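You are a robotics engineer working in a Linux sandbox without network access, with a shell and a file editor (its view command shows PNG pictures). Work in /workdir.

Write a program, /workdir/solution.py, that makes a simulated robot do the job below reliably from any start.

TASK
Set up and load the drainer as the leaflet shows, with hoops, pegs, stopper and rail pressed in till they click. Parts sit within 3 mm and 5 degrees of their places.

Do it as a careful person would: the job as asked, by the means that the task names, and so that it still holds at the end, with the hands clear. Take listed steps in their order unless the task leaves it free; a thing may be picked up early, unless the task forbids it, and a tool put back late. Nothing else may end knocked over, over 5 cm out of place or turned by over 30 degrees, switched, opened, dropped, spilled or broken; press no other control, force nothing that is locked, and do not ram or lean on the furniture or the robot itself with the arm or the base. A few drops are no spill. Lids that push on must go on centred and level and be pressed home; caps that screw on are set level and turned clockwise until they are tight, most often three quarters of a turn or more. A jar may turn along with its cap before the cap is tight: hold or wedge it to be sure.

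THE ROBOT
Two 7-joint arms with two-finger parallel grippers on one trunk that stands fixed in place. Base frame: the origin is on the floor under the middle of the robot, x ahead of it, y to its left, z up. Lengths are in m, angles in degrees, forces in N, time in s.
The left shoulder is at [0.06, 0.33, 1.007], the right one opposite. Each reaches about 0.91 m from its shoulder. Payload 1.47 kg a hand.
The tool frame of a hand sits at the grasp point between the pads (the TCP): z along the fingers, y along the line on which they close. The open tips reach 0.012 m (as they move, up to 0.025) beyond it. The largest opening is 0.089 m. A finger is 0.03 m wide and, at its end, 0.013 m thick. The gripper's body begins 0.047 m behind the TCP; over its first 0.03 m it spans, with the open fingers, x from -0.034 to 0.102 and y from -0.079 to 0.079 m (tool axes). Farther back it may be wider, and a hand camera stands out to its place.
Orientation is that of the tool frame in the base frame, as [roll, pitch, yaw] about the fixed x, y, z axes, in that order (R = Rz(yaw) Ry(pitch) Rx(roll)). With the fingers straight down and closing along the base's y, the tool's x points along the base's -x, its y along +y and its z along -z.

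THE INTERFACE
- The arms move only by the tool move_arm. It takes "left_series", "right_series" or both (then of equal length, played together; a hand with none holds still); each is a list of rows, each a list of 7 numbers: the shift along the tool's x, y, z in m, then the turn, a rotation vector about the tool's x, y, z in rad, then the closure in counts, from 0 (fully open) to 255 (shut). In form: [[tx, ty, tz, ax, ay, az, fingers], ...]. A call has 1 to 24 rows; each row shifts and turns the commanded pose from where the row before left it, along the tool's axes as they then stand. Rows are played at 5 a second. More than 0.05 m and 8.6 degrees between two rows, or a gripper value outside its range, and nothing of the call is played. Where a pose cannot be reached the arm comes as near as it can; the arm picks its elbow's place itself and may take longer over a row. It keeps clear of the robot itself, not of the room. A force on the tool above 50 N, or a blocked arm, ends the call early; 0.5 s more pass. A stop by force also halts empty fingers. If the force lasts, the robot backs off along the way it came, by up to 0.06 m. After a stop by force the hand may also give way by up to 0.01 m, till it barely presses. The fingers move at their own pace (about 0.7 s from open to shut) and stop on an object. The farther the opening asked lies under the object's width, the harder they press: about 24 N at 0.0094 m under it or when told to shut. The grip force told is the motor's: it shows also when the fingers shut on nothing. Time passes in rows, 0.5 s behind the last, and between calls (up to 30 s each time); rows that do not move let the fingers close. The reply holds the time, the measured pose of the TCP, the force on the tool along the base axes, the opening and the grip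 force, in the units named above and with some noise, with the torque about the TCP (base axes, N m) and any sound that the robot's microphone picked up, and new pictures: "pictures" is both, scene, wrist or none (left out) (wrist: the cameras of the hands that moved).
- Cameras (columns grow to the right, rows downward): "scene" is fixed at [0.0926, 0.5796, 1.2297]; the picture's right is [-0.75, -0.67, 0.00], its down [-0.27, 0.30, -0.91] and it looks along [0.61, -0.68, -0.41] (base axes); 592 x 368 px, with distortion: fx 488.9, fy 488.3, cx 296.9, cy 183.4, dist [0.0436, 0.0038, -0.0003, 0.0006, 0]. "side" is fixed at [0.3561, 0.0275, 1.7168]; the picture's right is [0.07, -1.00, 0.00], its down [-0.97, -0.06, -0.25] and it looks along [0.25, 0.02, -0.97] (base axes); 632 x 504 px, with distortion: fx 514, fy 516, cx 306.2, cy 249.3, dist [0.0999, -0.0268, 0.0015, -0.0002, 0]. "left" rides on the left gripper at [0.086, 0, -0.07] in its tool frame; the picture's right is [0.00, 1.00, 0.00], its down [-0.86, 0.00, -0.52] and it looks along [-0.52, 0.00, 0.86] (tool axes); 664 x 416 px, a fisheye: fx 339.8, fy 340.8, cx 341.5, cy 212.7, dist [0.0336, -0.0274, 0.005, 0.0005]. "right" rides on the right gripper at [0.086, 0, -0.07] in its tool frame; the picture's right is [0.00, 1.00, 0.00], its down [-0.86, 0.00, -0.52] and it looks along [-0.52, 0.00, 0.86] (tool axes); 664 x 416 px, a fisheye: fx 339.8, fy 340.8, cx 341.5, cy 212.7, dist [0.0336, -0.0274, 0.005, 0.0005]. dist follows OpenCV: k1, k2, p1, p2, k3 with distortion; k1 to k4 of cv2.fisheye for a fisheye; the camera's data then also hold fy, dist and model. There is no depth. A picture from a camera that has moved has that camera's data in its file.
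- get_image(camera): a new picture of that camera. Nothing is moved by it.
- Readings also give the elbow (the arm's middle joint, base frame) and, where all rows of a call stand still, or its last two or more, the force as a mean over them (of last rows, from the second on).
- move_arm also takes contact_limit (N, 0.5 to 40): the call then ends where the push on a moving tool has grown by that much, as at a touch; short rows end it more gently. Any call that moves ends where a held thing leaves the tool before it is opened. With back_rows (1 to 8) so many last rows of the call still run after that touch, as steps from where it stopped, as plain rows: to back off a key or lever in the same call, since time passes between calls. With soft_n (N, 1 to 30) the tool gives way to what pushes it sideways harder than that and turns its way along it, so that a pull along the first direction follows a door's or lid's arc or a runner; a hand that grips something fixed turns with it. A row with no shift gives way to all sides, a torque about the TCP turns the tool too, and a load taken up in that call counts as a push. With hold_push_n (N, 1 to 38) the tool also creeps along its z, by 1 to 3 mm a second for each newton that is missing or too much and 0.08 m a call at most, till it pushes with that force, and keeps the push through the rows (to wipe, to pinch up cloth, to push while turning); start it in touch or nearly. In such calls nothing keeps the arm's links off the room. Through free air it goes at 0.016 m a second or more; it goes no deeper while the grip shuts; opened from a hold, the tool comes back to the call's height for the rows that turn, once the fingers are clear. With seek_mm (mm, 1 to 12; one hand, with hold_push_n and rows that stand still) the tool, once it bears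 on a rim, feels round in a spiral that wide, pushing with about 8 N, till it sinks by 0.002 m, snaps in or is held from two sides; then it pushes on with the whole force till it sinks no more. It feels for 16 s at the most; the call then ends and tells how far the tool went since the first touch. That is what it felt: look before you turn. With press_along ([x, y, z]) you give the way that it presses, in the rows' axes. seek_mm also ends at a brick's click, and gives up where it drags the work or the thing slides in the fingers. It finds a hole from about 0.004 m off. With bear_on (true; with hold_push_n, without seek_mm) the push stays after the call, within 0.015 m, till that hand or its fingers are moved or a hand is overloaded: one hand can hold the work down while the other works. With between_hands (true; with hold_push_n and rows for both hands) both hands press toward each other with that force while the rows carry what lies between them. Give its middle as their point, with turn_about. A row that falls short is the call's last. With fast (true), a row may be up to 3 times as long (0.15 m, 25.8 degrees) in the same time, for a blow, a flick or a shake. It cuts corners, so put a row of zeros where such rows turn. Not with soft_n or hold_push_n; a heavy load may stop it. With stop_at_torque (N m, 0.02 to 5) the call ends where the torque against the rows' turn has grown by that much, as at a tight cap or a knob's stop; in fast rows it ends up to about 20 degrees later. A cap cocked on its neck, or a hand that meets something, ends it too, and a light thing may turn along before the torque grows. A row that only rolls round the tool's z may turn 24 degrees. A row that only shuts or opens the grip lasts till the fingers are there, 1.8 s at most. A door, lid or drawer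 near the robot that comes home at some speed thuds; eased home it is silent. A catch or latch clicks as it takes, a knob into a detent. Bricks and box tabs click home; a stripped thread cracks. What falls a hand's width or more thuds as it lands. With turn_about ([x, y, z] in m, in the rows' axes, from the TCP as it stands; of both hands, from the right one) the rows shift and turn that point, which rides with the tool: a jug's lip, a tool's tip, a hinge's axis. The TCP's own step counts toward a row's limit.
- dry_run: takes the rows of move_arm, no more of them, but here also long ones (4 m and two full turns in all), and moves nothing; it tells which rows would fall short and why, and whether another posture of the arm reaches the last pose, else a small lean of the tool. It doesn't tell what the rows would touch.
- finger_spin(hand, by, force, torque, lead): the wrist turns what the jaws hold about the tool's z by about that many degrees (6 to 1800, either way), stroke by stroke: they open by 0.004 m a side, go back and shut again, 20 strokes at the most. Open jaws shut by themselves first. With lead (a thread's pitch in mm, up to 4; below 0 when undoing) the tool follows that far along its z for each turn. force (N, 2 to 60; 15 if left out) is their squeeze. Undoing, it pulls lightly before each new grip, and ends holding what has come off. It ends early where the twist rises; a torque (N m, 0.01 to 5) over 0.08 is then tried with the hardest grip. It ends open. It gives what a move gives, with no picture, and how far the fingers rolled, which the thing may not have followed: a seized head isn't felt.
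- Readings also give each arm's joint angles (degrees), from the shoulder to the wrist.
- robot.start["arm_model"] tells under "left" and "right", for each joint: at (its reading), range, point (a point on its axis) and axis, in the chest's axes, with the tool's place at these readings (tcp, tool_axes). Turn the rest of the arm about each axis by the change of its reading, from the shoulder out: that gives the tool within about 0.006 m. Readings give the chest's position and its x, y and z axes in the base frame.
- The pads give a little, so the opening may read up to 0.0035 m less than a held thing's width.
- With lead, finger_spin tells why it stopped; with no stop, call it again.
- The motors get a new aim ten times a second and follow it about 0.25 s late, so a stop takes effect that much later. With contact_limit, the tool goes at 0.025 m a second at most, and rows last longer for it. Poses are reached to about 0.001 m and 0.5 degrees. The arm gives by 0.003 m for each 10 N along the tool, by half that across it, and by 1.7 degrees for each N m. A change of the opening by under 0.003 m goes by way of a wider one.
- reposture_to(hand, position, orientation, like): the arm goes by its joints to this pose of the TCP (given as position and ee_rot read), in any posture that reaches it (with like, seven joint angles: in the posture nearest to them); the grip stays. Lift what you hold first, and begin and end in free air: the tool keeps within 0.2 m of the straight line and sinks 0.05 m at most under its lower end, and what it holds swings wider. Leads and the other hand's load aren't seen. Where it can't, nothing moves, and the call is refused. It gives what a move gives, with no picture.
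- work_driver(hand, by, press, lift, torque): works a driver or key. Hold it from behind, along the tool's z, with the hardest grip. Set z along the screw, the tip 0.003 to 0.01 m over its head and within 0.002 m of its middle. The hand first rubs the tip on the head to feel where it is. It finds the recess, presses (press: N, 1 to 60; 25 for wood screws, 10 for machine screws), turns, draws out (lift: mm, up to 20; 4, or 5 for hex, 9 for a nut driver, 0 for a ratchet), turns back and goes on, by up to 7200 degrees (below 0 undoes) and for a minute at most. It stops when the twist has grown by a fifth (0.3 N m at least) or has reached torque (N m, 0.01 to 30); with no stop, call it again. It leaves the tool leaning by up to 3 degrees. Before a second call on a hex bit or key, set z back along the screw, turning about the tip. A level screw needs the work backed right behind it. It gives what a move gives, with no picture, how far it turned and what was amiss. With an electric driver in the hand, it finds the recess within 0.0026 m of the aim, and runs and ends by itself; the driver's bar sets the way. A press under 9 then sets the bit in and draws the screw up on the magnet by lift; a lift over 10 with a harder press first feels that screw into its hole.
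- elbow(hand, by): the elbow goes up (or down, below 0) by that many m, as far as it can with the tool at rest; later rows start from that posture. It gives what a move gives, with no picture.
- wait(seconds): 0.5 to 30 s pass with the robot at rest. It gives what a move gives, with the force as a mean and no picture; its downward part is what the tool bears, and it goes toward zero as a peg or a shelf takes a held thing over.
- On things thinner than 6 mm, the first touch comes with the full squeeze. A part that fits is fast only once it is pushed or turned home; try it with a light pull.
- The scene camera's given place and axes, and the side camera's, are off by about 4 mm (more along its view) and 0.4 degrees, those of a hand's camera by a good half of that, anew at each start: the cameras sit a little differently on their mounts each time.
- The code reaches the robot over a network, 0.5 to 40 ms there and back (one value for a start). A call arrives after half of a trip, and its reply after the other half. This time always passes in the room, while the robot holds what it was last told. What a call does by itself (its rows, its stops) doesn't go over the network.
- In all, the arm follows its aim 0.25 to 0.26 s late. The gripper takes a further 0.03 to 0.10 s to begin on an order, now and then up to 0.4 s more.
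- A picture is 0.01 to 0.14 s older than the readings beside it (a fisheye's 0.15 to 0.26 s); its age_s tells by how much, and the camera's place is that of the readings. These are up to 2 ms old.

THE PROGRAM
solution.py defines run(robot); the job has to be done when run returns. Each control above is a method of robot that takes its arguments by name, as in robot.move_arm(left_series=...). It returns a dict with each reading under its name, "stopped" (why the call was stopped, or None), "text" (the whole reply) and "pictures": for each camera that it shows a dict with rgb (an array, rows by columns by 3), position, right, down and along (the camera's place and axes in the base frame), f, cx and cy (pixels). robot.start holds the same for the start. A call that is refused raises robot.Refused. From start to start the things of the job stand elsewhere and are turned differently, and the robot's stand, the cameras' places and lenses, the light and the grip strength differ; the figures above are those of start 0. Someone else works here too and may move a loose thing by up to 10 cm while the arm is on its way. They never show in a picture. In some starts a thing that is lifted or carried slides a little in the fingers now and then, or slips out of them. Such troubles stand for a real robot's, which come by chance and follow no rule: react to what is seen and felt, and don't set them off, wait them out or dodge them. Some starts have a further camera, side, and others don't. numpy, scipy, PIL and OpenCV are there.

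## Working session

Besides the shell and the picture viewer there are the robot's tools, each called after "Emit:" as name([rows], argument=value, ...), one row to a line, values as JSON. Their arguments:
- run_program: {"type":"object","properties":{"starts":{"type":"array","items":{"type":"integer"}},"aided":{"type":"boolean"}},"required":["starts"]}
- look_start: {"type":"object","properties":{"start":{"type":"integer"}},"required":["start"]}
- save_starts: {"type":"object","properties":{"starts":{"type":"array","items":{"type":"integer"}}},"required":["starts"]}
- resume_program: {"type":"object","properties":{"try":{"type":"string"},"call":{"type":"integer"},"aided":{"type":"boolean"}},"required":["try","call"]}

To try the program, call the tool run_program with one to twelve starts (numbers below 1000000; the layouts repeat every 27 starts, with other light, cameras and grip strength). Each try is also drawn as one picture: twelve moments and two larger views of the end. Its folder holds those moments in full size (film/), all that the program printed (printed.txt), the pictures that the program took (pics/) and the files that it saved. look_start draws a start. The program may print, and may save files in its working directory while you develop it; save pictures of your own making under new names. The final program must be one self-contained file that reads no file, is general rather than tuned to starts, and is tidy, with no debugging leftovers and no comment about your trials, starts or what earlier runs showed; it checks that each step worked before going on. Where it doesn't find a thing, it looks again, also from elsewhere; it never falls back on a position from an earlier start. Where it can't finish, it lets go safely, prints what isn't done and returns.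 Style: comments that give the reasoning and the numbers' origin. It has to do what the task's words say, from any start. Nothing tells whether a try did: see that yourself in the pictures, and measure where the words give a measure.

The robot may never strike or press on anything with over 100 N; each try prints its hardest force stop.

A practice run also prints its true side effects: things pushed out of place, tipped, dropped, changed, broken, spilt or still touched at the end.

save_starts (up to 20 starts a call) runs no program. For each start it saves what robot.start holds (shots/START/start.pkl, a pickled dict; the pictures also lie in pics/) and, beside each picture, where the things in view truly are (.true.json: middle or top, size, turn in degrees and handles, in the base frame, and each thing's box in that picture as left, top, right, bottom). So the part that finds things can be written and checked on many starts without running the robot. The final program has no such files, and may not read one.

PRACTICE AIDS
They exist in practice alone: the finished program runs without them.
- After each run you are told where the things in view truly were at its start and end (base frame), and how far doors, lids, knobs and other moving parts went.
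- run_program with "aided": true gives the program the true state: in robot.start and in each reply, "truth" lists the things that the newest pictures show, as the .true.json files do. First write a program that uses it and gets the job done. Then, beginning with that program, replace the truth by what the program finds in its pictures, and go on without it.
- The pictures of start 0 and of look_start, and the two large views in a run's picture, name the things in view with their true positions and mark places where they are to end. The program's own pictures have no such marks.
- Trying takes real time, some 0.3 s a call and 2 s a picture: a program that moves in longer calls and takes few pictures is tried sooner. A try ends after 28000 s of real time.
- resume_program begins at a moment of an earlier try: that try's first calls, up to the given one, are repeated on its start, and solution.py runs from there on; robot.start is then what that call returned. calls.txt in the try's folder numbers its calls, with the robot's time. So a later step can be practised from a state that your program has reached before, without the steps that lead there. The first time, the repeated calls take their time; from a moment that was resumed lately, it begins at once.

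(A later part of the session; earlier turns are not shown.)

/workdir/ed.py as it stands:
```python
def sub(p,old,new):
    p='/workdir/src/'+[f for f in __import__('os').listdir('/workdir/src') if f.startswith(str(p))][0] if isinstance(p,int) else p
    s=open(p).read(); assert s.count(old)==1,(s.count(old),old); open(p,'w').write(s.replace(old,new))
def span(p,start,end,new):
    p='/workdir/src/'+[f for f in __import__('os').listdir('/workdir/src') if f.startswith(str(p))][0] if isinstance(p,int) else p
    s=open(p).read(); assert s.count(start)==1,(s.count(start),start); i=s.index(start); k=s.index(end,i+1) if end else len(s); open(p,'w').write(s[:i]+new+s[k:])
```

```bash
cd /workdir; awk 'length>120 {print FILENAME": "FNR}' src/*.py; sed -n 118,135p src/2_models.py; wc -l src/*.py
```

```text
src/2_models.py: 125
    """
    return [(about(EZ, turn) @ pose(np.column_stack([np.cross(y, toward), y, toward]), np.array(point) * MM)
             @ about(EY, lean), width * MM, cost + (lean / 75) ** 2)
            for y in (across, -across) for lean in leans for turn in turns]


def end_to_end(height):
    """The grips on the ends of a round part that lies on its side; they close above its axis and the board's holders."""
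    return pinch((-4, 0, height / 2), EZ, height, 3, toward=EX, leans=(0,), turns=range(0, 360, 30))


class Kind:
    """What the parts of one kind have in common.

    core: points inside the part (mm) that show its colour from every side.
    stances: the ways it can rest, as turns; the first is how it is laid out.
    twins: the turns about its z that leave it the same (more than two: it is round).
    asides: how far (mm) from the middle of the 30 mm wide pads it may be held.
   254 src/1_geometry.py
   248 src/2_models.py
   302 src/3_vision.py
   238 src/4_arm.py
   397 src/5_moves.py
   813 src/6_job.py
  2252 total
```

```bash
cd /workdir; cat src/1_geometry.py src/2_models.py
```

```text
"""Set up and load the dish drainer as its leaflet shows.

The program carries a solid model of every part. The hand cameras find the
parts by matching the models' edges, a planner picks a hand and a grip that
are in reach and free of collisions at both ends of each transfer, and every
part is measured again in the hand, over its place, before it is set down.

Lengths are in metres unless they are written with MM or stand in a model,
and poses are 4 x 4 matrices in the robot's base frame.
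"""
import collections
import functools
import itertools
import re

import cv2
import numpy as np
from scipy.spatial.transform import Rotation

MM = 0.001
EX, EY, EZ = np.eye(3)


# ---------------------------------------------------------------- poses

def unit(v):
    v = np.asarray(v, float)
    return v / np.maximum(np.linalg.norm(v, axis=-1, keepdims=True), 1e-12)


def pose(turn=np.eye(3), place=(0, 0, 0)):
    """Poses from rotation matrices and positions; both may be stacks."""
    turn, place = np.asarray(turn, float), np.asarray(place, float)
    out = np.zeros(np.broadcast_shapes(turn.shape[:-2], place.shape[:-1]) + (4, 4))
    out[..., :3, :3], out[..., :3, 3], out[..., 3, 3] = turn, place, 1
    return out


def at(x=0.0, y=0.0, z=0.0):
    return pose(place=(x, y, z))


def spin(vector):
    """Rotation matrices from rotation vectors."""
    vector = np.asarray(vector, float)
    flat = Rotation.from_rotvec(vector.reshape(-1, 3)).as_matrix()
    return flat.reshape(vector.shape + (3,))


def spin_of(turn):
    """Rotation vectors from rotation matrices or poses."""
    flat = Rotation.from_matrix(turn[..., :3, :3].reshape(-1, 3, 3)).as_rotvec()
    return flat.reshape(turn.shape[:-2] + (3,))


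def about(axis, degrees):
    return pose(spin(np.radians(degrees) * np.asarray(axis, float)))


def inverse(T):
    back = np.swapaxes(T[..., :3, :3], -1, -2)
    out = T.copy()
    out[..., :3, :3], out[..., :3, 3:] = back, -back @ T[..., :3, 3:]
    return out


def apply(T, points):
    """The points moved by a pose; a stack of poses gives a set of points for each."""
    if T.ndim > 2:
        return np.atleast_2d(points) @ np.swapaxes(T[..., :3, :3], -1, -2) + T[..., None, :3, 3]
    return points @ T[:3, :3].T + T[:3, 3]


def shifted(T, by):
    """The pose moved by a vector given in the base frame."""
    return pose(T[..., :3, :3], T[..., :3, 3] + by)


def angle_between(a, b):
    return np.degrees(np.arccos(np.clip(np.sum(unit(a) * unit(b), -1), -1, 1)))


def swing(a, b):
    """The smallest rotation, as a vector, that takes direction a to b."""
    return unit(np.cross(a, b)) * np.radians(angle_between(a, b))[..., None]


def apart(a, b):
    """The distance between two poses, and the angle between them in degrees."""
    return (np.linalg.norm(a[..., :3, 3] - b[..., :3, 3], axis=-1),
            np.degrees(np.linalg.norm(spin_of(inverse(a) @ b), axis=-1)))


def between(start, goal, shares):
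    """The poses at the given shares of the straight way from start to goal."""
    shares = np.asarray(shares)[..., None]
    return pose(spin(shares * spin_of(goal @ inverse(start))) @ start[:3, :3],
                start[:3, 3] + shares * (goal - start)[:3, 3])


def line(start, goal, step=0.04, turn=8.0):
    """Poses on the straight way after start, at most a step and a turn (degrees) apart."""
    distance, angle = apart(start, goal)
    count = int(max(distance / step, angle / turn)) + 1
    return between(start, goal, np.arange(1, count + 1) / count)


# ---------------------------------------------------------------- shapes
# A solid is convex and is given by two rings of corners, in mm, that run
# anticlockwise seen from above: the lower ring and the upper one.

def ring(outline, z):
    return np.column_stack([outline, np.full(len(outline), float(z))])


def rectangle(half_x, half_y, x=0, y=0, corner=0):
    signs = np.array([(1, 1), (-1, 1), (-1, -1), (1, -1)])
    middles = signs * (half_x - corner, half_y - corner) + (x, y)
    if not corner:
        return middles.astype(float)
    angles = np.radians(90 * np.arange(4)[:, None] + (0, 22.5, 45, 67.5, 90))
    arcs = corner * np.stack([np.cos(angles), np.sin(angles)], -1)
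    return (middles[:, None] + arcs).reshape(-1, 2)


def circle(radius, x=0, y=0, sides=24):
    angles = np.arange(sides) * 2 * np.pi / sides
    return np.column_stack([x + radius * np.cos(angles), y + radius * np.sin(angles)])


def prism(outline, z0, z1):
    return ring(outline, z0), ring(outline, z1)


def box(x0, x1, y0, y1, z0, z1):
    return prism(rectangle(abs(x1 - x0) / 2, abs(y1 - y0) / 2,
                           (x0 + x1) / 2, (y0 + y1) / 2), z0, z1)


def cone(r0, r1, z0, z1, sides=24):
    return ring(circle(r0, sides=sides), z0), ring(circle(r1, sides=sides), z1)


def wall(outer, inner, z0, z1):
    """The wall between two outlines, as one solid for each side."""
    return [prism(np.array([outer[i - 1], outer[i], inner[i], inner[i - 1]]), z0, z1)
            for i in range(len(outer))]


def inside(points, low, high):
    within = (points > low) & (points < high)
    return within[..., 0] & within[..., 1] & within[..., 2]


class Shape:
    """A union of convex solids, with sample points along its edges.

    marks are closed lines on faces that look up (the mouth of a socket, a
    painted line): they show as edges but need no solid of their own.
    bevel gives, for a place (x, y, z) on an edge, the radius to which it is rounded.
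    """

    def __init__(self, solids, marks=(), spacing=3.0, bevel=lambda x, y, z: 0 * z):
        self.corners = np.vstack([r for solid in solids for r in solid]) * MM
        self.low, self.high = self.corners.min(0), self.corners.max(0)
        self.middle, self.radius = (self.low + self.high) / 2, np.linalg.norm(self.high - self.low) / 2
        normals, offsets, lines = [], [], []
        for lower, upper in solids:
            sides = unit(np.cross(np.roll(lower, -1, 0) - lower, upper - lower))
            normals.append(np.vstack([sides, -EZ, EZ]))
            offsets.append(np.r_[np.sum(sides * lower, 1), -lower[0, 2], upper[0, 2]] * MM)
            caps = np.tile(EZ, (len(sides), 1))
            lines += [(lower, np.roll(lower, -1, 0), sides, -caps),
                      (upper, np.roll(upper, -1, 0), sides, caps),
                      (lower, upper, np.roll(sides, 1, 0), sides)]
        self.normals, self.offsets = np.vstack(normals), np.concatenate(offsets)
        self.firsts = np.cumsum([0] + [len(n) for n in normals[:-1]])
        self.spacing = spacing * MM
        if spacing:
            self.sample_edges(lines, marks, spacing)
            self.bevels = bevel(*self.points.T / MM) * ~self.smooth * MM

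    def sample_edges(self, lines, marks, spacing):
        """Keep, for each sample, its direction and the two faces that meet there."""
        solid_count = sum(len(line[0]) for line in lines)
        for mark in marks:
            up = np.tile(EZ, (len(mark), 1))
            lines = lines + [(mark, np.roll(mark, -1, 0), up, up)]
        start, end, first, second = (np.vstack(column) for column in zip(*lines))
        length = np.linalg.norm(end - start, axis=1)
        reached = np.cumsum(length)
        stations = np.arange(spacing / 2, reached[-1], spacing)
        i = np.searchsorted(reached, stations)
        along = unit(end - start)[i]
        points = (end[i] - along * (reached[i] - stations)[:, None]) * MM
        first, second, marked = first[i], second[i], i >= solid_count
        smooth = (angle_between(first, second) < 31) & ~marked
        # Probe the three quarters round an edge that its own solid leaves
        # free. With one or all three filled, two solids merely join there.
        filled = sum((self.distance(points + 0.2 * MM * side) < 0).astype(int)
                     for side in (first - second, second - first, first + second))
        buried = self.distance(points + 0.2 * MM * (first + second)) < 0
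        keep = np.where(smooth | marked, ~buried, filled == 0)
        self.points, self.along, self.smooth = points[keep], along[keep], smooth[keep]
        self.first, self.second = first[keep], second[keep]

    def distance(self, points):
        """Signed distance, a little short beyond edges and corners."""
        heights = self.normals @ points.T - self.offsets[:, None]
        return functools.reduce(np.minimum, (faces.max(0) for faces in np.split(heights, self.firsts[1:])))

    def nearest(self, points, far):
        """For each set of points, the least distance from the shape, up to `far`."""
        close = inside(points, self.low - far, self.high + far)
        distances = np.full(close.shape, far)
        if close.any():
            distances[close] = self.distance(points[close])
        return distances.min(-1, initial=far)

    def hides(self, points, eye):
        """Which points the shape hides from the eye (both in its own frame)."""
        rays = eye - points
        share = np.clip(np.sum((self.middle - points) * rays, 1) / np.sum(rays * rays, 1), 0, 1)
        near = np.linalg.norm(points + share[:, None] * rays - self.middle, axis=1) < self.radius
        hidden = np.zeros(len(points), bool)
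        if near.any():
            here = points[near] @ self.normals.T - self.offsets
            there = self.normals @ eye - self.offsets
            with np.errstate(divide="ignore", invalid="ignore"):
                crossing = here / (here - there)
            enters = np.where(here > 0, np.where(there > 0, 2, crossing), 0)
            leaves = np.where(there > 0, crossing, 1)
            crossed = (np.maximum.reduceat(enters, self.firsts, axis=1)
                       < np.minimum.reduceat(leaves, self.firsts, axis=1))
            outside = np.maximum.reduceat(there, self.firsts) > 0   # not the camera's own case
            hidden[near] = crossed[:, outside].any(1)
        return hidden

    def facing(self, eye):
        """Edge samples that face the eye: sharp creases, and the outline of what is round."""
        rays = eye - self.points
        first, second = np.sum(rays * self.first, 1) > 0, np.sum(rays * self.second, 1) > 0
        return np.flatnonzero(np.where(self.smooth | (self.bevels > 0), first != second, first | second))

    def apparent(self, chosen, eye):
        """Where the samples show: a rounded edge does so where the ray grazes it."""
        points, outward = self.points[chosen], self.first[chosen] + self.second[chosen]
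        grazed = unit(np.cross(self.along[chosen], eye - points))
        grazed *= np.sign(np.sum(grazed * outward, 1, keepdims=True))
        return points + self.bevels[chosen, None] * (grazed - outward)

    def skin(self, chosen):
        """The samples lifted just off the surface, so that they do not hide themselves."""
        return self.points[chosen] + 0.3 * MM * (self.first[chosen] + self.second[chosen])


# ---------------------------------------------------------------- the parts
# All sizes are in mm and were measured on the parts. Each part's frame has its
# origin under its foot and z up, as it stands in the finished drainer.

FLOOR = 8                                   # the tray's floor and the seat of every socket
HOOP_SLOTS = [(-110, 0), (-80, 0), (-50, 0)]
PEG_SOCKETS = [(8, 35), (8, -35)]
DRAIN = (75, -52)
RAIL_SLOT = (117, 15)

BASE = Shape(
    [prism(rectangle(131.5, 71.5, corner=8.5), 0, FLOOR)]
    + wall(rectangle(135, 75, corner=12), rectangle(131.5, 71.5, corner=8.5), 0, 16)
    + [prism(rectangle(9.5, 28.5, *p), FLOOR, 20) for p in HOOP_SLOTS]
    + [box(-120, -40, 31 * s, 36 * s, FLOOR, 30) for s in (1, -1)]
    + [prism(circle(12, *p), FLOOR, 20) for p in PEG_SOCKETS]
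    + [prism(circle(12, *DRAIN), FLOOR, 16), prism(rectangle(9.5, 53.5, *RAIL_SLOT), FLOOR, 20)],
    [ring(rectangle(6.7, 25.7, *p), 20) for p in HOOP_SLOTS]
    + [ring(circle(7.7, *p), 20) for p in PEG_SOCKETS]
    + [ring(circle(6.6, *DRAIN), 16), ring(rectangle(6.7, 50.7, *RAIL_SLOT), 20)],
    spacing=4)

# The parts board, with z = 0 on its top. Its holders are things to keep off.
BOARD_HALF, BOARD_THICKNESS = (330, 140), 12
SAUCER_RACKS = (-196, -261)
HOLDERS = ([(9.5, 28.5, x, -94.5, 8) for x in (-110, -65, -20)]
           + [(9.5, 53.5, 185, 55, 8), (22, 5.2, 240, -85, 25)])
BOARD = Shape(
    [prism(rectangle(*BOARD_HALF), -BOARD_THICKNESS, 0)]
    + [prism(rectangle(*h[:4]), 0, h[4]) for h in HOLDERS]
    + [prism(circle(10.5, x, -94.5), 0, 8) for x in (30, 75)]
    + [box(x + 8 * s, x + 12 * s, 2, 118, 0, 65) for x in SAUCER_RACKS for s in (1, -1)],
    spacing=5)

# What surrounds the board, in its frame: the table, the leaflet that leans back
# behind it, the crate at one end and the kitchen things at the other.
ROOM = Shape([box(-900, 900, -160, 450, -60, -BOARD_THICKNESS),
              (ring(rectangle(215, 103, 0, 247), -BOARD_THICKNESS), ring(rectangle(215, 10, 0, 340), 258)),
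              box(348, 750, -101, 290, -BOARD_THICKNESS, 40),
              box(-800, -345, -140, 170, -BOARD_THICKNESS, 60),
              box(-800, -215, 170, 350, -BOARD_THICKNESS, 200)], spacing=15)

HOOP = Shape([box(-6, 6, -25, 25, 0, 17.5), box(-6, 6, -25, 25, 69, 78)]
             + [box(-6, 6, 18 * s, 25 * s, 17.5, 69) for s in (1, -1)],
             bevel=lambda x, y, z: 2 * ((abs(y) > 24) | (z < 1) | (z > 77)))
PEG = Shape([cone(7, 7, 0, 57), cone(7, 6.3, 57, 57.7)], spacing=2)
STOPPER = Shape([cone(6, 6, 0, 8), cone(8.8, 8.8, 8, 23.6)], spacing=1.5)
RAIL = Shape([box(-6, 6, -50, 50, 0, 15.7)]
             + [box(-2.5, 2.5, 42.4 * s, 48.4 * s, 15.7, 120) for s in (1, -1)]
             + [box(-2.5, 2.5, -42.4, 42.4, z, z + 10) for z in (41.7, 102)])
# The cup's hook is on its +x side; two pairs of ribs form the divider's groove.
CUP = Shape([box(-25.5, 14.5, -34, 34, 0, 3)]
            + [box(x, x + 3, -34, 34, 0, 85) for x in (-28.5, 14.5)]
            + [box(-28.5, 17.5, 34 * s, 37 * s, 0, 85) for s in (1, -1)]
            + [box(14.5, 28.5, -35, 35, 85, 88), box(25.5, 28.5, -35, 35, 72, 85)]
            + [box(x, x + 3.5, 2.4 * s, 5.2 * s, 3, 80) for x in (-25.5, 11) for s in (1, -1)],
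            bevel=lambda x, y, z: 5 * ((abs(y) > 36) & (z > 0.1) & (z < 84.9)))
DIVIDER = Shape([box(-18.5, 18.5, -1.5, 1.5, 0, 84), box(-13.5, 13.5, -6, 6, 84, 99)],
                bevel=lambda x, y, z: np.where(z > 83.9, 2, 1.2))
# The saucer's z is its axis and points to its hollow side.
SAUCER = Shape([cone(30, 60, 0, 9.5, 48), cone(60, 60, 9.5, 14, 48)],
               [ring(circle(60.1, sides=48), 9.5)], spacing=4)
GLASS = Shape([cone(28.3, 23.7, 0, 71.5, 36)])    # upside down, mouth at z = 0


def tip_reach(opening):
    """How far the finger tips stand beyond the TCP: the fingers swing on 60 mm links."""
    return np.sqrt(0.06 ** 2 - (opening / 2 - 0.007) ** 2) - 0.035


@functools.lru_cache(maxsize=None)
def hand_shape(opening_mm):
    """The gripper, its camera and the wrist, in the tool frame."""
    half = min(opening_mm, 89) / 2
    tip = tip_reach(2 * half * MM) / MM
    solids = [box(-34, 34, -52, 52, -155, -46), box(-57, -33, -18, 18, -122, -78),
              box(34, 80, -8, 8, -132, -88), box(73, 110, -17, 17, -106, -64), cone(40, 40, -250, -155, 8),
              box(-8, 8, -86, 86, -90, -70), (ring(rectangle(8, 86), -70), ring(rectangle(8, 76), -46))]
    # Measured by touch: a finger thickens from 11 to 15 mm, and beside it swings a
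    # thin link that the cameras do not show, 68 mm long, about a pivot at y = 16, z = -75.
    swung = np.arcsin((half - 7) / 60) + np.radians(25)
    for s in (1, -1):
        def section(inner, outer, z):
            return ring(rectangle(15, (outer - inner) / 2, 0, s * (half + (inner + outer) / 2)), tip - z)

        solids += [(section(0, 15, 25), section(0, 11, 0)), (section(0, 15, 40), section(0, 15, 25)),
                   (section(2, 36, 66), section(4, 18, 38)),
                   box(-4, 4, s * half, s * (18 + 68 * np.sin(swung)), -75, 68 * np.cos(swung) - 74.5)]
    return Shape(solids, spacing=0)


# Colours as log(red / green), log(blue / green) and log(brightness / the
# picture's median), each with its tolerance. Shade changes only the last.
COLOURS = {"teal": ((-0.65, -0.05, 0.0), (0.22, 0.15, 1.0)),
           "orange": ((0.52, -0.85, 0.3), (0.15, 0.22, 1.0)),
           "amber": ((0.38, -0.42, -0.2), (0.13, 0.17, 0.7)),
           "blue": ((-0.22, 0.40, -0.2), (0.18, 0.20, 1.0)),
           "black": ((0.03, -0.06, -1.15), (0.15, 0.15, 0.35)),
           "pale": ((0.02, -0.05, 0.65), (0.13, 0.13, 0.5)),
           "brown": ((0.13, -0.11, -0.2), (0.13, 0.13, 0.4))}


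def lattice(xs, ys, zs):
    return np.array(list(itertools.product(xs, ys, zs)), float)


LEANS = sorted({s * a for s in (1, -1) for a in (0, 10, 20, 30, 45, 60, 70, 80, 90, 105, 120, 135, 150)})
ALL_ROUND = range(0, 180, 30)


def pinch(point, across, width, cost=0.0, toward=-EZ, leans=LEANS, turns=(0,)):
    """The grips that close on a point (mm) of a part, as (frame, width, cost).

    The hand may lean about the line on which it closes and have its camera on
    either side. It is best along `toward`, the way in which the part is pushed.
    """
    return [(about(EZ, turn) @ pose(np.column_stack([np.cross(y, toward), y, toward]), np.array(point) * MM)
             @ about(EY, lean), width * MM, cost + (lean / 75) ** 2)
            for y in (across, -across) for lean in leans for turn in turns]


def end_to_end(height):
    """The grips on the ends of a round part that lies on its side; they close above its axis and the board's holders."""
    return pinch((-4, 0, height / 2), EZ, height, 3, toward=EX, leans=(0,), turns=range(0, 360, 30))


class Kind:
    """What the parts of one kind have in common.

    core: points inside the part (mm) that show its colour from every side.
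    stances: the ways it can rest, as turns; the first is how it is laid out.
    twins: the turns about its z that leave it the same (more than two: it is round).
    asides: how far (mm) from the middle of the 30 mm wide pads it may be held.
    """

    def __init__(self, name, shape, colour, core, stances=(np.eye(4),), twins=(0,), grips=(), asides=(0,)):
        self.name, self.shape, self.round = name, shape, len(twins) > 2
        self.colour, self.core = list(COLOURS).index(colour), np.asarray(core, float) * MM
        self.twins = np.array([about(EZ, angle) for angle in twins])
        self.stances, self.asides = [self.resting(turn) for turn in stances], np.array(asides) * MM
        self.frames, self.widths, self.costs = (np.array([g[i] for g in grips]) for i in range(3))

    def resting(self, turn):
        """The pose with that turn in which its middle is over the origin and its lowest corner at z = 0."""
        return shifted(turn, -apply(turn, self.shape.corners)[:, 2].min() * EZ
                       - apply(turn, self.shape.middle) * (1, 1, 0))

    def askew(self):
        """All the ways in which it may lean on other things, about 22 degrees apart."""
        span = 360 / len(self.twins)
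        return [self.resting(about(EY, tilt) @ about(EZ, roll))
                for tilt in np.linspace(0, 180, 9)
                for roll in np.linspace(0, span, int(span * np.sin(np.radians(tilt)) / 25) + 1, endpoint=False)]


UPRIGHT, INVERTED, ROUND = np.eye(4), about(EX, 180), range(0, 360, 30)
TRAY = Kind("base", BASE, "pale", lattice((-25, 40, 95), (-20, 20, 55), (FLOOR,)))
PARTS_BOARD = Kind("board", BOARD, "brown", lattice((-300, -150, 150, 300), (-125, -40), (0,)))
SURROUNDINGS = Kind("room", ROOM, "pale", ())
HOOPS = Kind("hoop", HOOP, "teal",
             np.vstack([lattice((0,), (-21.5, 21.5), (12, 32, 52, 73)), lattice((0,), (-7, 7), (12, 73))]),
             (UPRIGHT, about(EY, 90), about(EX, 90)), (0, 180),
             pinch((0, 0, 72), EX, 12) + pinch((0, 0, 68), EY, 50, 0.5))
PEGS = Kind("peg", PEG, "orange", lattice((0,), (0,), (13, 23, 33, 43, 53)),
            (UPRIGHT, about(EY, 90)), ROUND,
            pinch((0, 0, 48), EY, 14, turns=ALL_ROUND) + pinch((0, 0, 10), EY, 14, 2, toward=EZ, turns=ALL_ROUND)
            + end_to_end(57.7))
STOPPERS = Kind("stopper", STOPPER, "black", lattice((-4, 4), (-4, 4), (12, 20)),
                (UPRIGHT, about(EY, 90), INVERTED), ROUND,
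                pinch((0, 0, 19), EY, 17.6, turns=ALL_ROUND) + end_to_end(23.6), (0, 9, -9))
RAILS = Kind("rail", RAIL, "teal", lattice((0,), (-44, -22, 0, 22, 44), (12,)),
             (UPRIGHT, about(EY, 91.5)), (0, 180),
             pinch((0, 0, 107), EX, 5) + pinch((0, 45.4, 78), EY, 6, 2) + pinch((0, -45.4, 78), EY, 6, 2))
CUPS = Kind("cup", CUP, "pale", lattice((-24, 13), (-32, 0, 32), (40, 80)),
            (UPRIGHT, about(EY, -90), about(EX, 90), about(EX, -90), about(EY, 80), INVERTED),
            grips=pinch((0, 0, 79), EX, 57) + pinch((-5.5, 0, 73), EY, 74, 0.6)
            + pinch((-5.5, 35.5, 77), EY, 3, 1.5) + pinch((-5.5, -35.5, 77), EY, 3, 1.5))
# The divider lies flat and must end upright. Held at a slant, by the corners of the pads, it spares the wrist
# half of that turn; held square, the pads must keep beyond the plate, which is wider than the head.
# On its edge in a gap, it can be taken only end to end, by the 5 mm of the plate that stand above the head.
DIVIDERS = Kind("divider", DIVIDER, "teal",
                np.vstack([lattice((-13, 13), (0,), (6, 30, 54, 78)), lattice((-8, 8), (0,), (92,))]),
                (about(EX, 87), about(EY, 90)), (0, 180),
                [grip for y, z, lean in ((8.9, 89.2, 45), (6.5, 90, 60), (0, 101.5, 80), (0, 101.5, 85))
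                 for grip in pinch((0, y, z), EX, 27, 0, about(EX, -lean)[:3, :3] @ -EZ, leans=(0,), turns=(0, 180))]
                + pinch((0, 0, 92), EX, 27, leans=(-20, 0, 20)) + pinch((0, 0, 92), EY, 12, 0.3)
                + [grip for z in (45, 62)
                   for grip in pinch((0, 0, z), EX, 37, 0.3, leans=(70, 78, 87, 96), turns=(0, 180))]
                + pinch((8, 0, 62), EY, 3, 0.5) + pinch((-8, 0, 62), EY, 3, 0.5)
                + [grip for s in (1, -1) for y in (0, 9, -9)
                   for grip in pinch((18.5 * s, y, 42), EZ, 84, 2.5, toward=-s * EX, leans=(0,))])
# A saucer lines up with the pads, so they must lie on its wall, which slopes by 18 degrees.
SAUCERS = Kind("saucer", SAUCER, "blue", ring(circle(60, sides=24), 12),
               (about(EY, 90), UPRIGHT, INVERTED), range(0, 360, 15),
               pinch((51, 0, 9), unit((-9.5, 0, 30)), 4.7, toward=unit((-30, 0, -9.5)),
                     leans=(0,), turns=range(0, 360, 15)))
GLASSES = Kind("glass", GLASS, "amber", lattice((-10, 10), (-10, 10), (30, 66)),
               (UPRIGHT, about(EY, 86.3), INVERTED), range(0, 360, 15),
               pinch((0, 0, 65), EY, 49, leans=[lean for lean in LEANS if abs(lean) <= 60], turns=range(0, 180, 15)))
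CLICKING = (HOOPS, PEGS, STOPPERS, RAILS)


class Thing:
    """One thing in the room, as the program believes it to be."""

    def __init__(self, kind, place):
        self.kind, self.shape, self.pose = kind, kind.shape, place
        self.outlined = None

    def outline(self):
        """Its edge samples in the base frame, and the box round them."""
        if self.outlined is None or self.outlined[0] is not self.pose:
            points = apply(self.pose, self.shape.points)
            self.outlined = self.pose, points, points.min(0) - 2 * MM, points.max(0) + 2 * MM
        return self.outlined[1:]

    @property
    def middle(self):
        return apply(self.pose, self.shape.middle)

    def twin_of(self, goal):
        """Of the poses in which the thing looks as it would at the goal, the one nearest its own."""
        if self.kind.round:
            return pose(spin(swing(self.pose[:3, 2], goal[:3, 2])) @ self.pose[:3, :3], goal[:3, 3])
        return min(goal @ self.kind.twins, key=lambda twin: apart(self.pose, twin)[1])

    def misfit(self, goal):
        """How far its middle is from where the goal has it, and by how many degrees it is turned."""
        centre = at(*self.shape.middle)
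        return apart(self.pose @ centre, self.twin_of(goal) @ centre)


def gaps(shape, places, things, far):
    """For each of the poses, how near the shape comes to any of the things, up to `far`.

    Its corners are held against their faces, and their edges against its faces.
    """
    corners = apply(places, shape.corners)
    low, high = corners.min((0, 1)) - far, corners.max((0, 1)) + far
    least, edges = np.full(len(places), far), [np.zeros((0, 3))]
    for thing in things:
        points, bottom, top = thing.outline()
        if np.all((bottom < high) & (top > low)):
            least = np.minimum(least, thing.shape.nearest(apply(inverse(thing.pose) @ places, shape.corners), far))
            edges.append(points[inside(points, low, high)])
    return np.minimum(least, shape.nearest(apply(inverse(places), np.vstack(edges)), far))
```

```bash
cd /workdir; python3 - <<'E'
from ed import *
sub(2, '"""The grips on the ends of a round part that lies on its side; they close above its axis and the board\'s holders."""', '"""The grips on the ends of a round part on its side; they close above its axis and the board\'s holders."""')
E
awk 'length>120 {print FILENAME": "FNR}' src/*.py; cat src/3_vision.py
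```

```text
# ---------------------------------------------------------------- pictures

def edge_field(image):
    """Edge contrast times (cos, sin) of twice the gradient's angle, from all three colours."""
    gx, gy = (cv2.Scharr(image, cv2.CV_32F, *d, scale=1 / 32) for d in ((1, 0), (0, 1)))
    total = np.ones((1, 3), np.float32)
    field = np.dstack([cv2.transform(gx * gx - gy * gy, total), cv2.transform(2 * gx * gy, total)])
    size = np.sqrt(cv2.magnitude(field[..., 0], field[..., 1])) + 1e-3
    # Contrast is taken relative to the local brightness, so shade counts like sun.
    level = cv2.GaussianBlur(cv2.transform(image, total / 3), (0, 0), 3) + 25
    return field / (size * level)[..., None]


def sample(image, pixels):
    pixels = pixels.astype(np.float32)
    return cv2.remap(image, pixels[..., 0], pixels[..., 1], cv2.INTER_LINEAR)


class Sight:
    """What the camera of an arm sees with the tool at a pose; hands are (shape, pose)."""

    def __init__(self, arm, tool, hands):
        self.arm, self.tool, self.hands = arm, tool, hands

    @property
    def camera(self):
        return self.tool @ self.arm.mount

    def project(self, points):
        """Pixels of points, by OpenCV's fisheye model."""
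        lens, local = self.arm.lens, apply(inverse(self.camera), points)
        aside = np.hypot(local[..., 0], local[..., 1]) + 1e-9
        angle = np.arctan2(aside, local[..., 2])
        bent = angle * np.polyval([*lens["dist"][::-1], 1], angle ** 2)
        scale = (bent / aside)[..., None] * (lens["f"], lens["fy"])
        return local[..., :2] * scale + (lens["cx"], lens["cy"])

    def shows(self, points, blockers=()):
        """Which points lie in the picture and behind neither a hand nor a blocker."""
        camera, pixels = self.camera, self.project(points)
        height, width = self.arm.lens["rgb"].shape[:2]
        seen = np.all((pixels > 6) & (pixels < (width - 6, height - 6)), -1)
        seen &= angle_between(points - camera[:3, 3], camera[:3, 2]) < 58   # the corners are black
        for shape, place in [*self.hands, *blockers]:
            back = inverse(place)
            seen[seen] = ~shape.hides(apply(back, points[seen]), apply(back, camera[:3, 3]))
        return seen


class View(Sight):
    """A picture that the camera of an arm has taken where it is now."""

    def __init__(self, rgb, arm, hands):
        super().__init__(arm, arm.pose, hands)
        self.image = cv2.GaussianBlur(rgb.astype(np.float32), (0, 0), 0.6)
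        self.edges = edge_field(self.image)

    def tints(self):
        """How well each pixel fits each of the colours (0 to 255)."""
        red, green, blue = cv2.split(np.log(self.image + 4))
        measures = np.dstack([red - green, blue - green, green - np.median(green)])
        return np.dstack([255 * np.exp(-0.5 * np.sum(((measures - middle) / spread) ** 2, -1))
                          for middle, spread in np.float32(list(COLOURS.values()))]).astype(np.uint8)


class Trace:
    """The edges of one thing in one view, and the picture's edges near each of them."""

    PEAKS = 5

    def __init__(self, thing, view, scene, window):
        shape, place, camera = thing.shape, thing.pose, view.camera
        eye = apply(inverse(place), camera[:3, 3])
        chosen = shape.facing(eye)
        blockers = [(t.shape, t.pose) for t in scene if t is not thing] + [(shape, place)]
        chosen = chosen[view.shows(apply(place, shape.skin(chosen)), blockers)]
        self.thing, self.view, self.chosen = thing, view, chosen
        self.points = apply(place, shape.apparent(chosen, eye))
        self.pixels = view.project(self.points)
        if not len(chosen):
            return
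        slopes = np.stack([view.project(self.points + 1e-4 * e) - self.pixels
                           for e in np.eye(3)], -1) / 1e-4
        tangent = np.einsum("nij,nj->ni", slopes, shape.along[chosen] @ place[:3, :3].T)
        self.normal = unit(tangent[:, ::-1] * (1, -1))
        slope = np.einsum("ni,nij->nj", self.normal, slopes)
        # From close by, the faults of the models would show: there a "pixel" is taken to be 0.75 mm.
        self.zoom = np.maximum(np.linalg.norm(slope, axis=1) * 0.75 * MM, 1)[:, None]
        self.slope = slope / self.zoom
        # Errors along an edge go together, so 20 pixels of it count as one reading.
        self.weight = np.linalg.norm(tangent, axis=1) / self.zoom[:, 0] * shape.spacing / 20
        self.find_peaks(window)

    def find_peaks(self, window):
        steps = np.arange(-window, window + 0.1, 0.5)
        nx, ny = self.normal.T
        field = sample(self.view.edges, self.pixels[:, None] + steps[:, None] * (self.zoom * self.normal)[:, None])
        line = field[..., 0] * (nx * nx - ny * ny)[:, None] + field[..., 1] * (2 * nx * ny)[:, None]
        before, here, after = line[:, :-4], line[:, 2:-2], line[:, 4:]
        is_peak = (here > line[:, 1:-3]) & (here >= line[:, 3:-1])
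        # Grain gives contrasts of up to 0.012; from 0.04 on an edge is beyond doubt.
        strength = np.where(is_peak, np.clip((here - 0.012) / 0.03, 0, 1), 0)
        vertex = 0.5 * (before - after) / np.minimum(before - 2 * here + after, -1e-6)
        best = np.argsort(-strength * here, axis=1)[:, :self.PEAKS]
        self.offsets = np.take_along_axis(steps[2:-2] + np.clip(vertex, -0.5, 0.5), best, 1)
        self.strength = np.take_along_axis(strength, best, 1)

    def slopes_for(self, centre, axes):
        """Pixels across each edge for a shift along, and a turn about, the given axes."""
        return np.hstack([self.slope @ axes, np.cross(self.points - centre, self.slope) @ axes])

    def agreement(self):
        """For each edge sample, how well an edge of the picture lies on it (0 to 1)."""
        return (self.strength * np.exp(-0.5 * (self.offsets / 1.2) ** 2)).max(1)


def traces(things, views, scene, window=3):
    found = (Trace(thing, view, scene, window) for thing in things for view in views)
    return [t for t in found if len(t.chosen) >= 8]


def doubt(shift, turn, axes=np.eye(3), lever=np.zeros(3)):
    """How far a pose may be off: mm along, and degrees about, each of three axes.

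    lever leads from the point about which the thing turns to its middle.
    """
    spread = np.zeros((6, 6))
    spread[:3, :3] = axes * np.asarray(shift) * MM
    spread[3:, 3:] = axes * np.radians(turn)
    spread[:3, 3:] = np.cross(spread[3:, 3:].T, lever).T
    return spread


def settle_edges(slopes, found, start, blur, tries):
    """The most likely unknowns (in units of their doubt), by annealed soft matching.

    Each edge sample is drawn to the picture's edges near it. The pull reaches
    `blur` pixels at first and narrows, so that close parallel edges sort
    themselves out. Several starting guesses are run and the best one is kept.
    """
    offsets, strength, weight = (np.concatenate([getattr(t, k) for t in found])
                                 for k in ("offsets", "strength", "weight"))
    guesses = start + np.random.default_rng(0).normal(size=(tries, len(start))) * 0.8
    guesses[0] = start
    for width in np.geomspace(blur, 0.7, 14):
        misses = offsets - ((guesses - start) @ slopes.T)[..., None]
        pulls = strength * np.exp(-0.5 * (misses / width) ** 2)
        support = pulls.sum(-1) + 0.08
        score = np.log(support) @ weight - 0.5 * np.sum(guesses ** 2, 1)
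        trust = weight / support / width ** 2
        stiffness = slopes.T * (trust * pulls.sum(-1))[:, None] @ slopes + np.eye(len(start))
        force = (trust * (pulls * misses).sum(-1)) @ slopes - guesses
        guesses = guesses + np.linalg.solve(stiffness, force[..., None])[..., 0]
    return guesses[np.argmax(score)]


def fit(doubts, views, scene, window=10, arms=()):
    """Move the things (doubts: thing -> doubt) so that their edges match the views.

    With arms, the mounts of their cameras are fitted as well. The robot's data
    have them about 3 mm and 0.25 degrees off.
    """
    owners = [*doubts, *arms]
    spreads = {**doubts, **{arm: doubt(3.5, 0.3) for arm in arms}}
    first = {**{t: t.pose for t in doubts}, **{arm: arm.mount for arm in arms}}
    slots = {owner: slice(6 * i, 6 * i + 6) for i, owner in enumerate(owners)}
    unknowns = np.zeros(6 * len(owners))
    for reach, tries in ((window, 12), (max(window / 2, 4), 1), (4, 1)):
        found = traces(doubts, views, scene, reach)
        if not found:
            return []
        rows = []
        for t in found:
            row = np.zeros((len(t.points), len(unknowns)))
            row[:, slots[t.thing]] = t.slopes_for(t.thing.middle, np.eye(3)) @ spreads[t.thing]
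            if t.view.arm in arms:
                camera = t.view.camera
                row[:, slots[t.view.arm]] = (-t.slopes_for(camera[:3, 3], camera[:3, :3])
                                             @ spreads[t.view.arm])
            rows.append(row)
        unknowns = settle_edges(np.vstack(rows), found, unknowns, reach / 3, tries)
        for owner in owners:
            shift, turn = np.split(spreads[owner] @ unknowns[slots[owner]], 2)
            if owner in doubts:
                middle = apply(first[owner], owner.shape.middle)
                owner.pose = pose(spin(turn), middle + shift) @ at(*-middle) @ first[owner]
            else:
                owner.mount = first[owner] @ pose(spin(turn), shift)
    return traces(doubts, views, scene)


def length(found):
    """How much edge is traced, in readings."""
    return sum(t.weight.sum() for t in found)


def match(found):
    """The share of the traced edges that the pictures bear out."""
    return sum(t.agreement() @ t.weight for t in found) / length(found) if found else 0.0


def tint(thing, views, scene, alike=()):
    """How well the thing's core shows its colour where nothing else hides it.

    Before one of the things that are alike, the colour proves little. Nor does a plate that is seen edge on.
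    """
    core, values, weights = apply(thing.pose, thing.kind.core), [], []
    blockers = [(t.shape, t.pose) for t in scene if t is not thing]
    for view in views:
        points = core[view.shows(core + 0.5 * MM * EZ, blockers)]
        if len(points):
            rays = unit(points - view.camera[:3, 3])
            telling = view.shows(points + 0.2 * rays, [(t.shape, t.pose) for t in alike])
            fits = sample(view.tints[..., thing.kind.colour], view.project(points)[None])[0] / 255
            values.append(np.minimum(fits, np.where(telling | (not alike), 1, 0.25)))
            weights.append(0.1 + np.abs(rays @ thing.pose[:3, 1]) * (thing.kind is DIVIDERS))
    return np.average(np.concatenate(values), weights=np.concatenate(weights)) if values else 0.0


class Search:
    """Looks for things by stacking the views, as seen from above, level by level.

    An edge or a colour that really lies at a level falls on the same spot in
    all views; anything higher or lower is smeared out.
    """

    BINS = 8

    def __init__(self, views, low, high, cell):
        self.views, self.cell, self.low = views, cell, np.array(low[:2])
        self.size = 8 * np.ceil((np.array(high[:2]) - self.low) / cell / 8).astype(int)
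        self.levels = {}

    def level(self, index):
        """Evidence for edges in each of the directions, then for each colour."""
        if index not in self.levels:
            # Projecting every eighth point is enough: the lens bends smoothly.
            xs, ys = (low + self.cell * (np.arange(-8, n + 8, 8) + 3.5) for low, n in zip(self.low, self.size))
            points = lattice(xs, ys, (index * 2 * self.cell,))
            edges = tints = count = 0
            for view in self.views:
                coarse = np.column_stack([view.project(points), view.shows(points)])
                fine = cv2.resize(np.float32(coarse).reshape(len(xs), len(ys), 3), None, fx=8, fy=8)[8:-8, 8:-8]
                seen = np.float32(fine[..., 2:] > 0.75)
                field = edge_field(sample(view.image, fine))
                edges = edges + seen * field / (cv2.magnitude(field[..., 0], field[..., 1])[..., None] + 0.04)
                tints, count = tints + seen * sample(view.tints, fine), count + seen
            edges, tints = edges / np.maximum(count, 1.5), tints / np.maximum(count, 1.5) / 255
            angles = 2 * np.pi * np.arange(self.BINS) / self.BINS
            maps = [cv2.dilate(edges @ np.float32([np.cos(a), np.sin(a)]), np.ones((3, 3))) for a in angles]
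            self.levels[index] = np.stack(maps + list(np.moveaxis(tints, -1, 0))).astype(np.float16)
        return self.levels[index]

    def template(self, kind, stance):
        """The level edges that show from above, and their directions."""
        shape, eye = kind.shape, apply(inverse(stance), np.array([0.01, 0.02, 2.0]))
        chosen = shape.facing(eye)
        chosen = chosen[~shape.hides(shape.skin(chosen), eye)]
        along = shape.along[chosen] @ stance[:3, :3].T
        level = np.flatnonzero(np.abs(along[:, 2]) < 0.6)
        level = level[np.random.default_rng(0).permutation(len(level))[:90]]
        return apply(stance, shape.points[chosen[level]]), along[level]

    def gather(self, points, channels, cache):
        """The mean evidence under the points, for every place of their origin."""
        total = np.zeros(self.size, np.float32)
        steps = np.round(points / (self.cell, self.cell, 2 * self.cell)).astype(int)
        for (i, j, k), channel in zip(steps, channels):
            if (k, channel) not in cache:
                cache[k, channel] = self.level(k)[channel].astype(np.float32)
            source = cache[k, channel][max(i, 0):max(self.size[0] + i, 0), max(j, 0):max(self.size[1] + j, 0)]
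            total[max(-i, 0):, max(-j, 0):][:source.shape[0], :source.shape[1]] += source
        return total / len(points)

    def score(self, kind, option, points, along, core, cache):
        """Edges times colour. A little of each is granted, so that neither rules a place out alone."""
        dx, dy, _ = (along @ option[:3, :3].T).T
        bins = np.round(-np.arctan2(dy, dx) / np.pi * self.BINS).astype(int) % self.BINS
        return ((self.gather(apply(option, points), bins, cache) + 0.05)
                * (self.gather(apply(option, core), [self.BINS + kind.colour] * len(core), cache) + 0.1))

    def guesses(self, kind, stances, heights):
        """Poses of a kind, resting in one of the stances at one of the heights; the likeliest first."""
        found = []
        for stance in stances:
            points, along = self.template(kind, stance)
            core, cache, plumb = apply(stance, kind.core), {}, abs(stance[2, 2]) > 0.99
            span = 360 / len(kind.twins) if plumb else 360
            turns = int(np.radians(span) * np.hypot(*points.T[:2]).max() / (2.5 * self.cell)) + 1
            turns = 1 if kind.round and plumb else turns
            for z in heights:
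                options = [at(z=z) @ about(EZ, yaw) for yaw in np.arange(turns) * span / turns]
                scores = np.array([self.score(kind, option, points, along, core, cache) for option in options])
                best, which = scores.max(0), scores.argmax(0)
                peaks = np.argwhere(best == cv2.dilate(best, np.ones((9, 9))))
                for cell in sorted(map(tuple, peaks), key=lambda cell: -best[cell])[:10]:
                    spot = at(*self.low + self.cell * np.array(cell))
                    found.append((best[cell], spot @ options[which[cell]] @ stance))
        return [place for _, place in sorted(found, key=lambda entry: -entry[0])]
```

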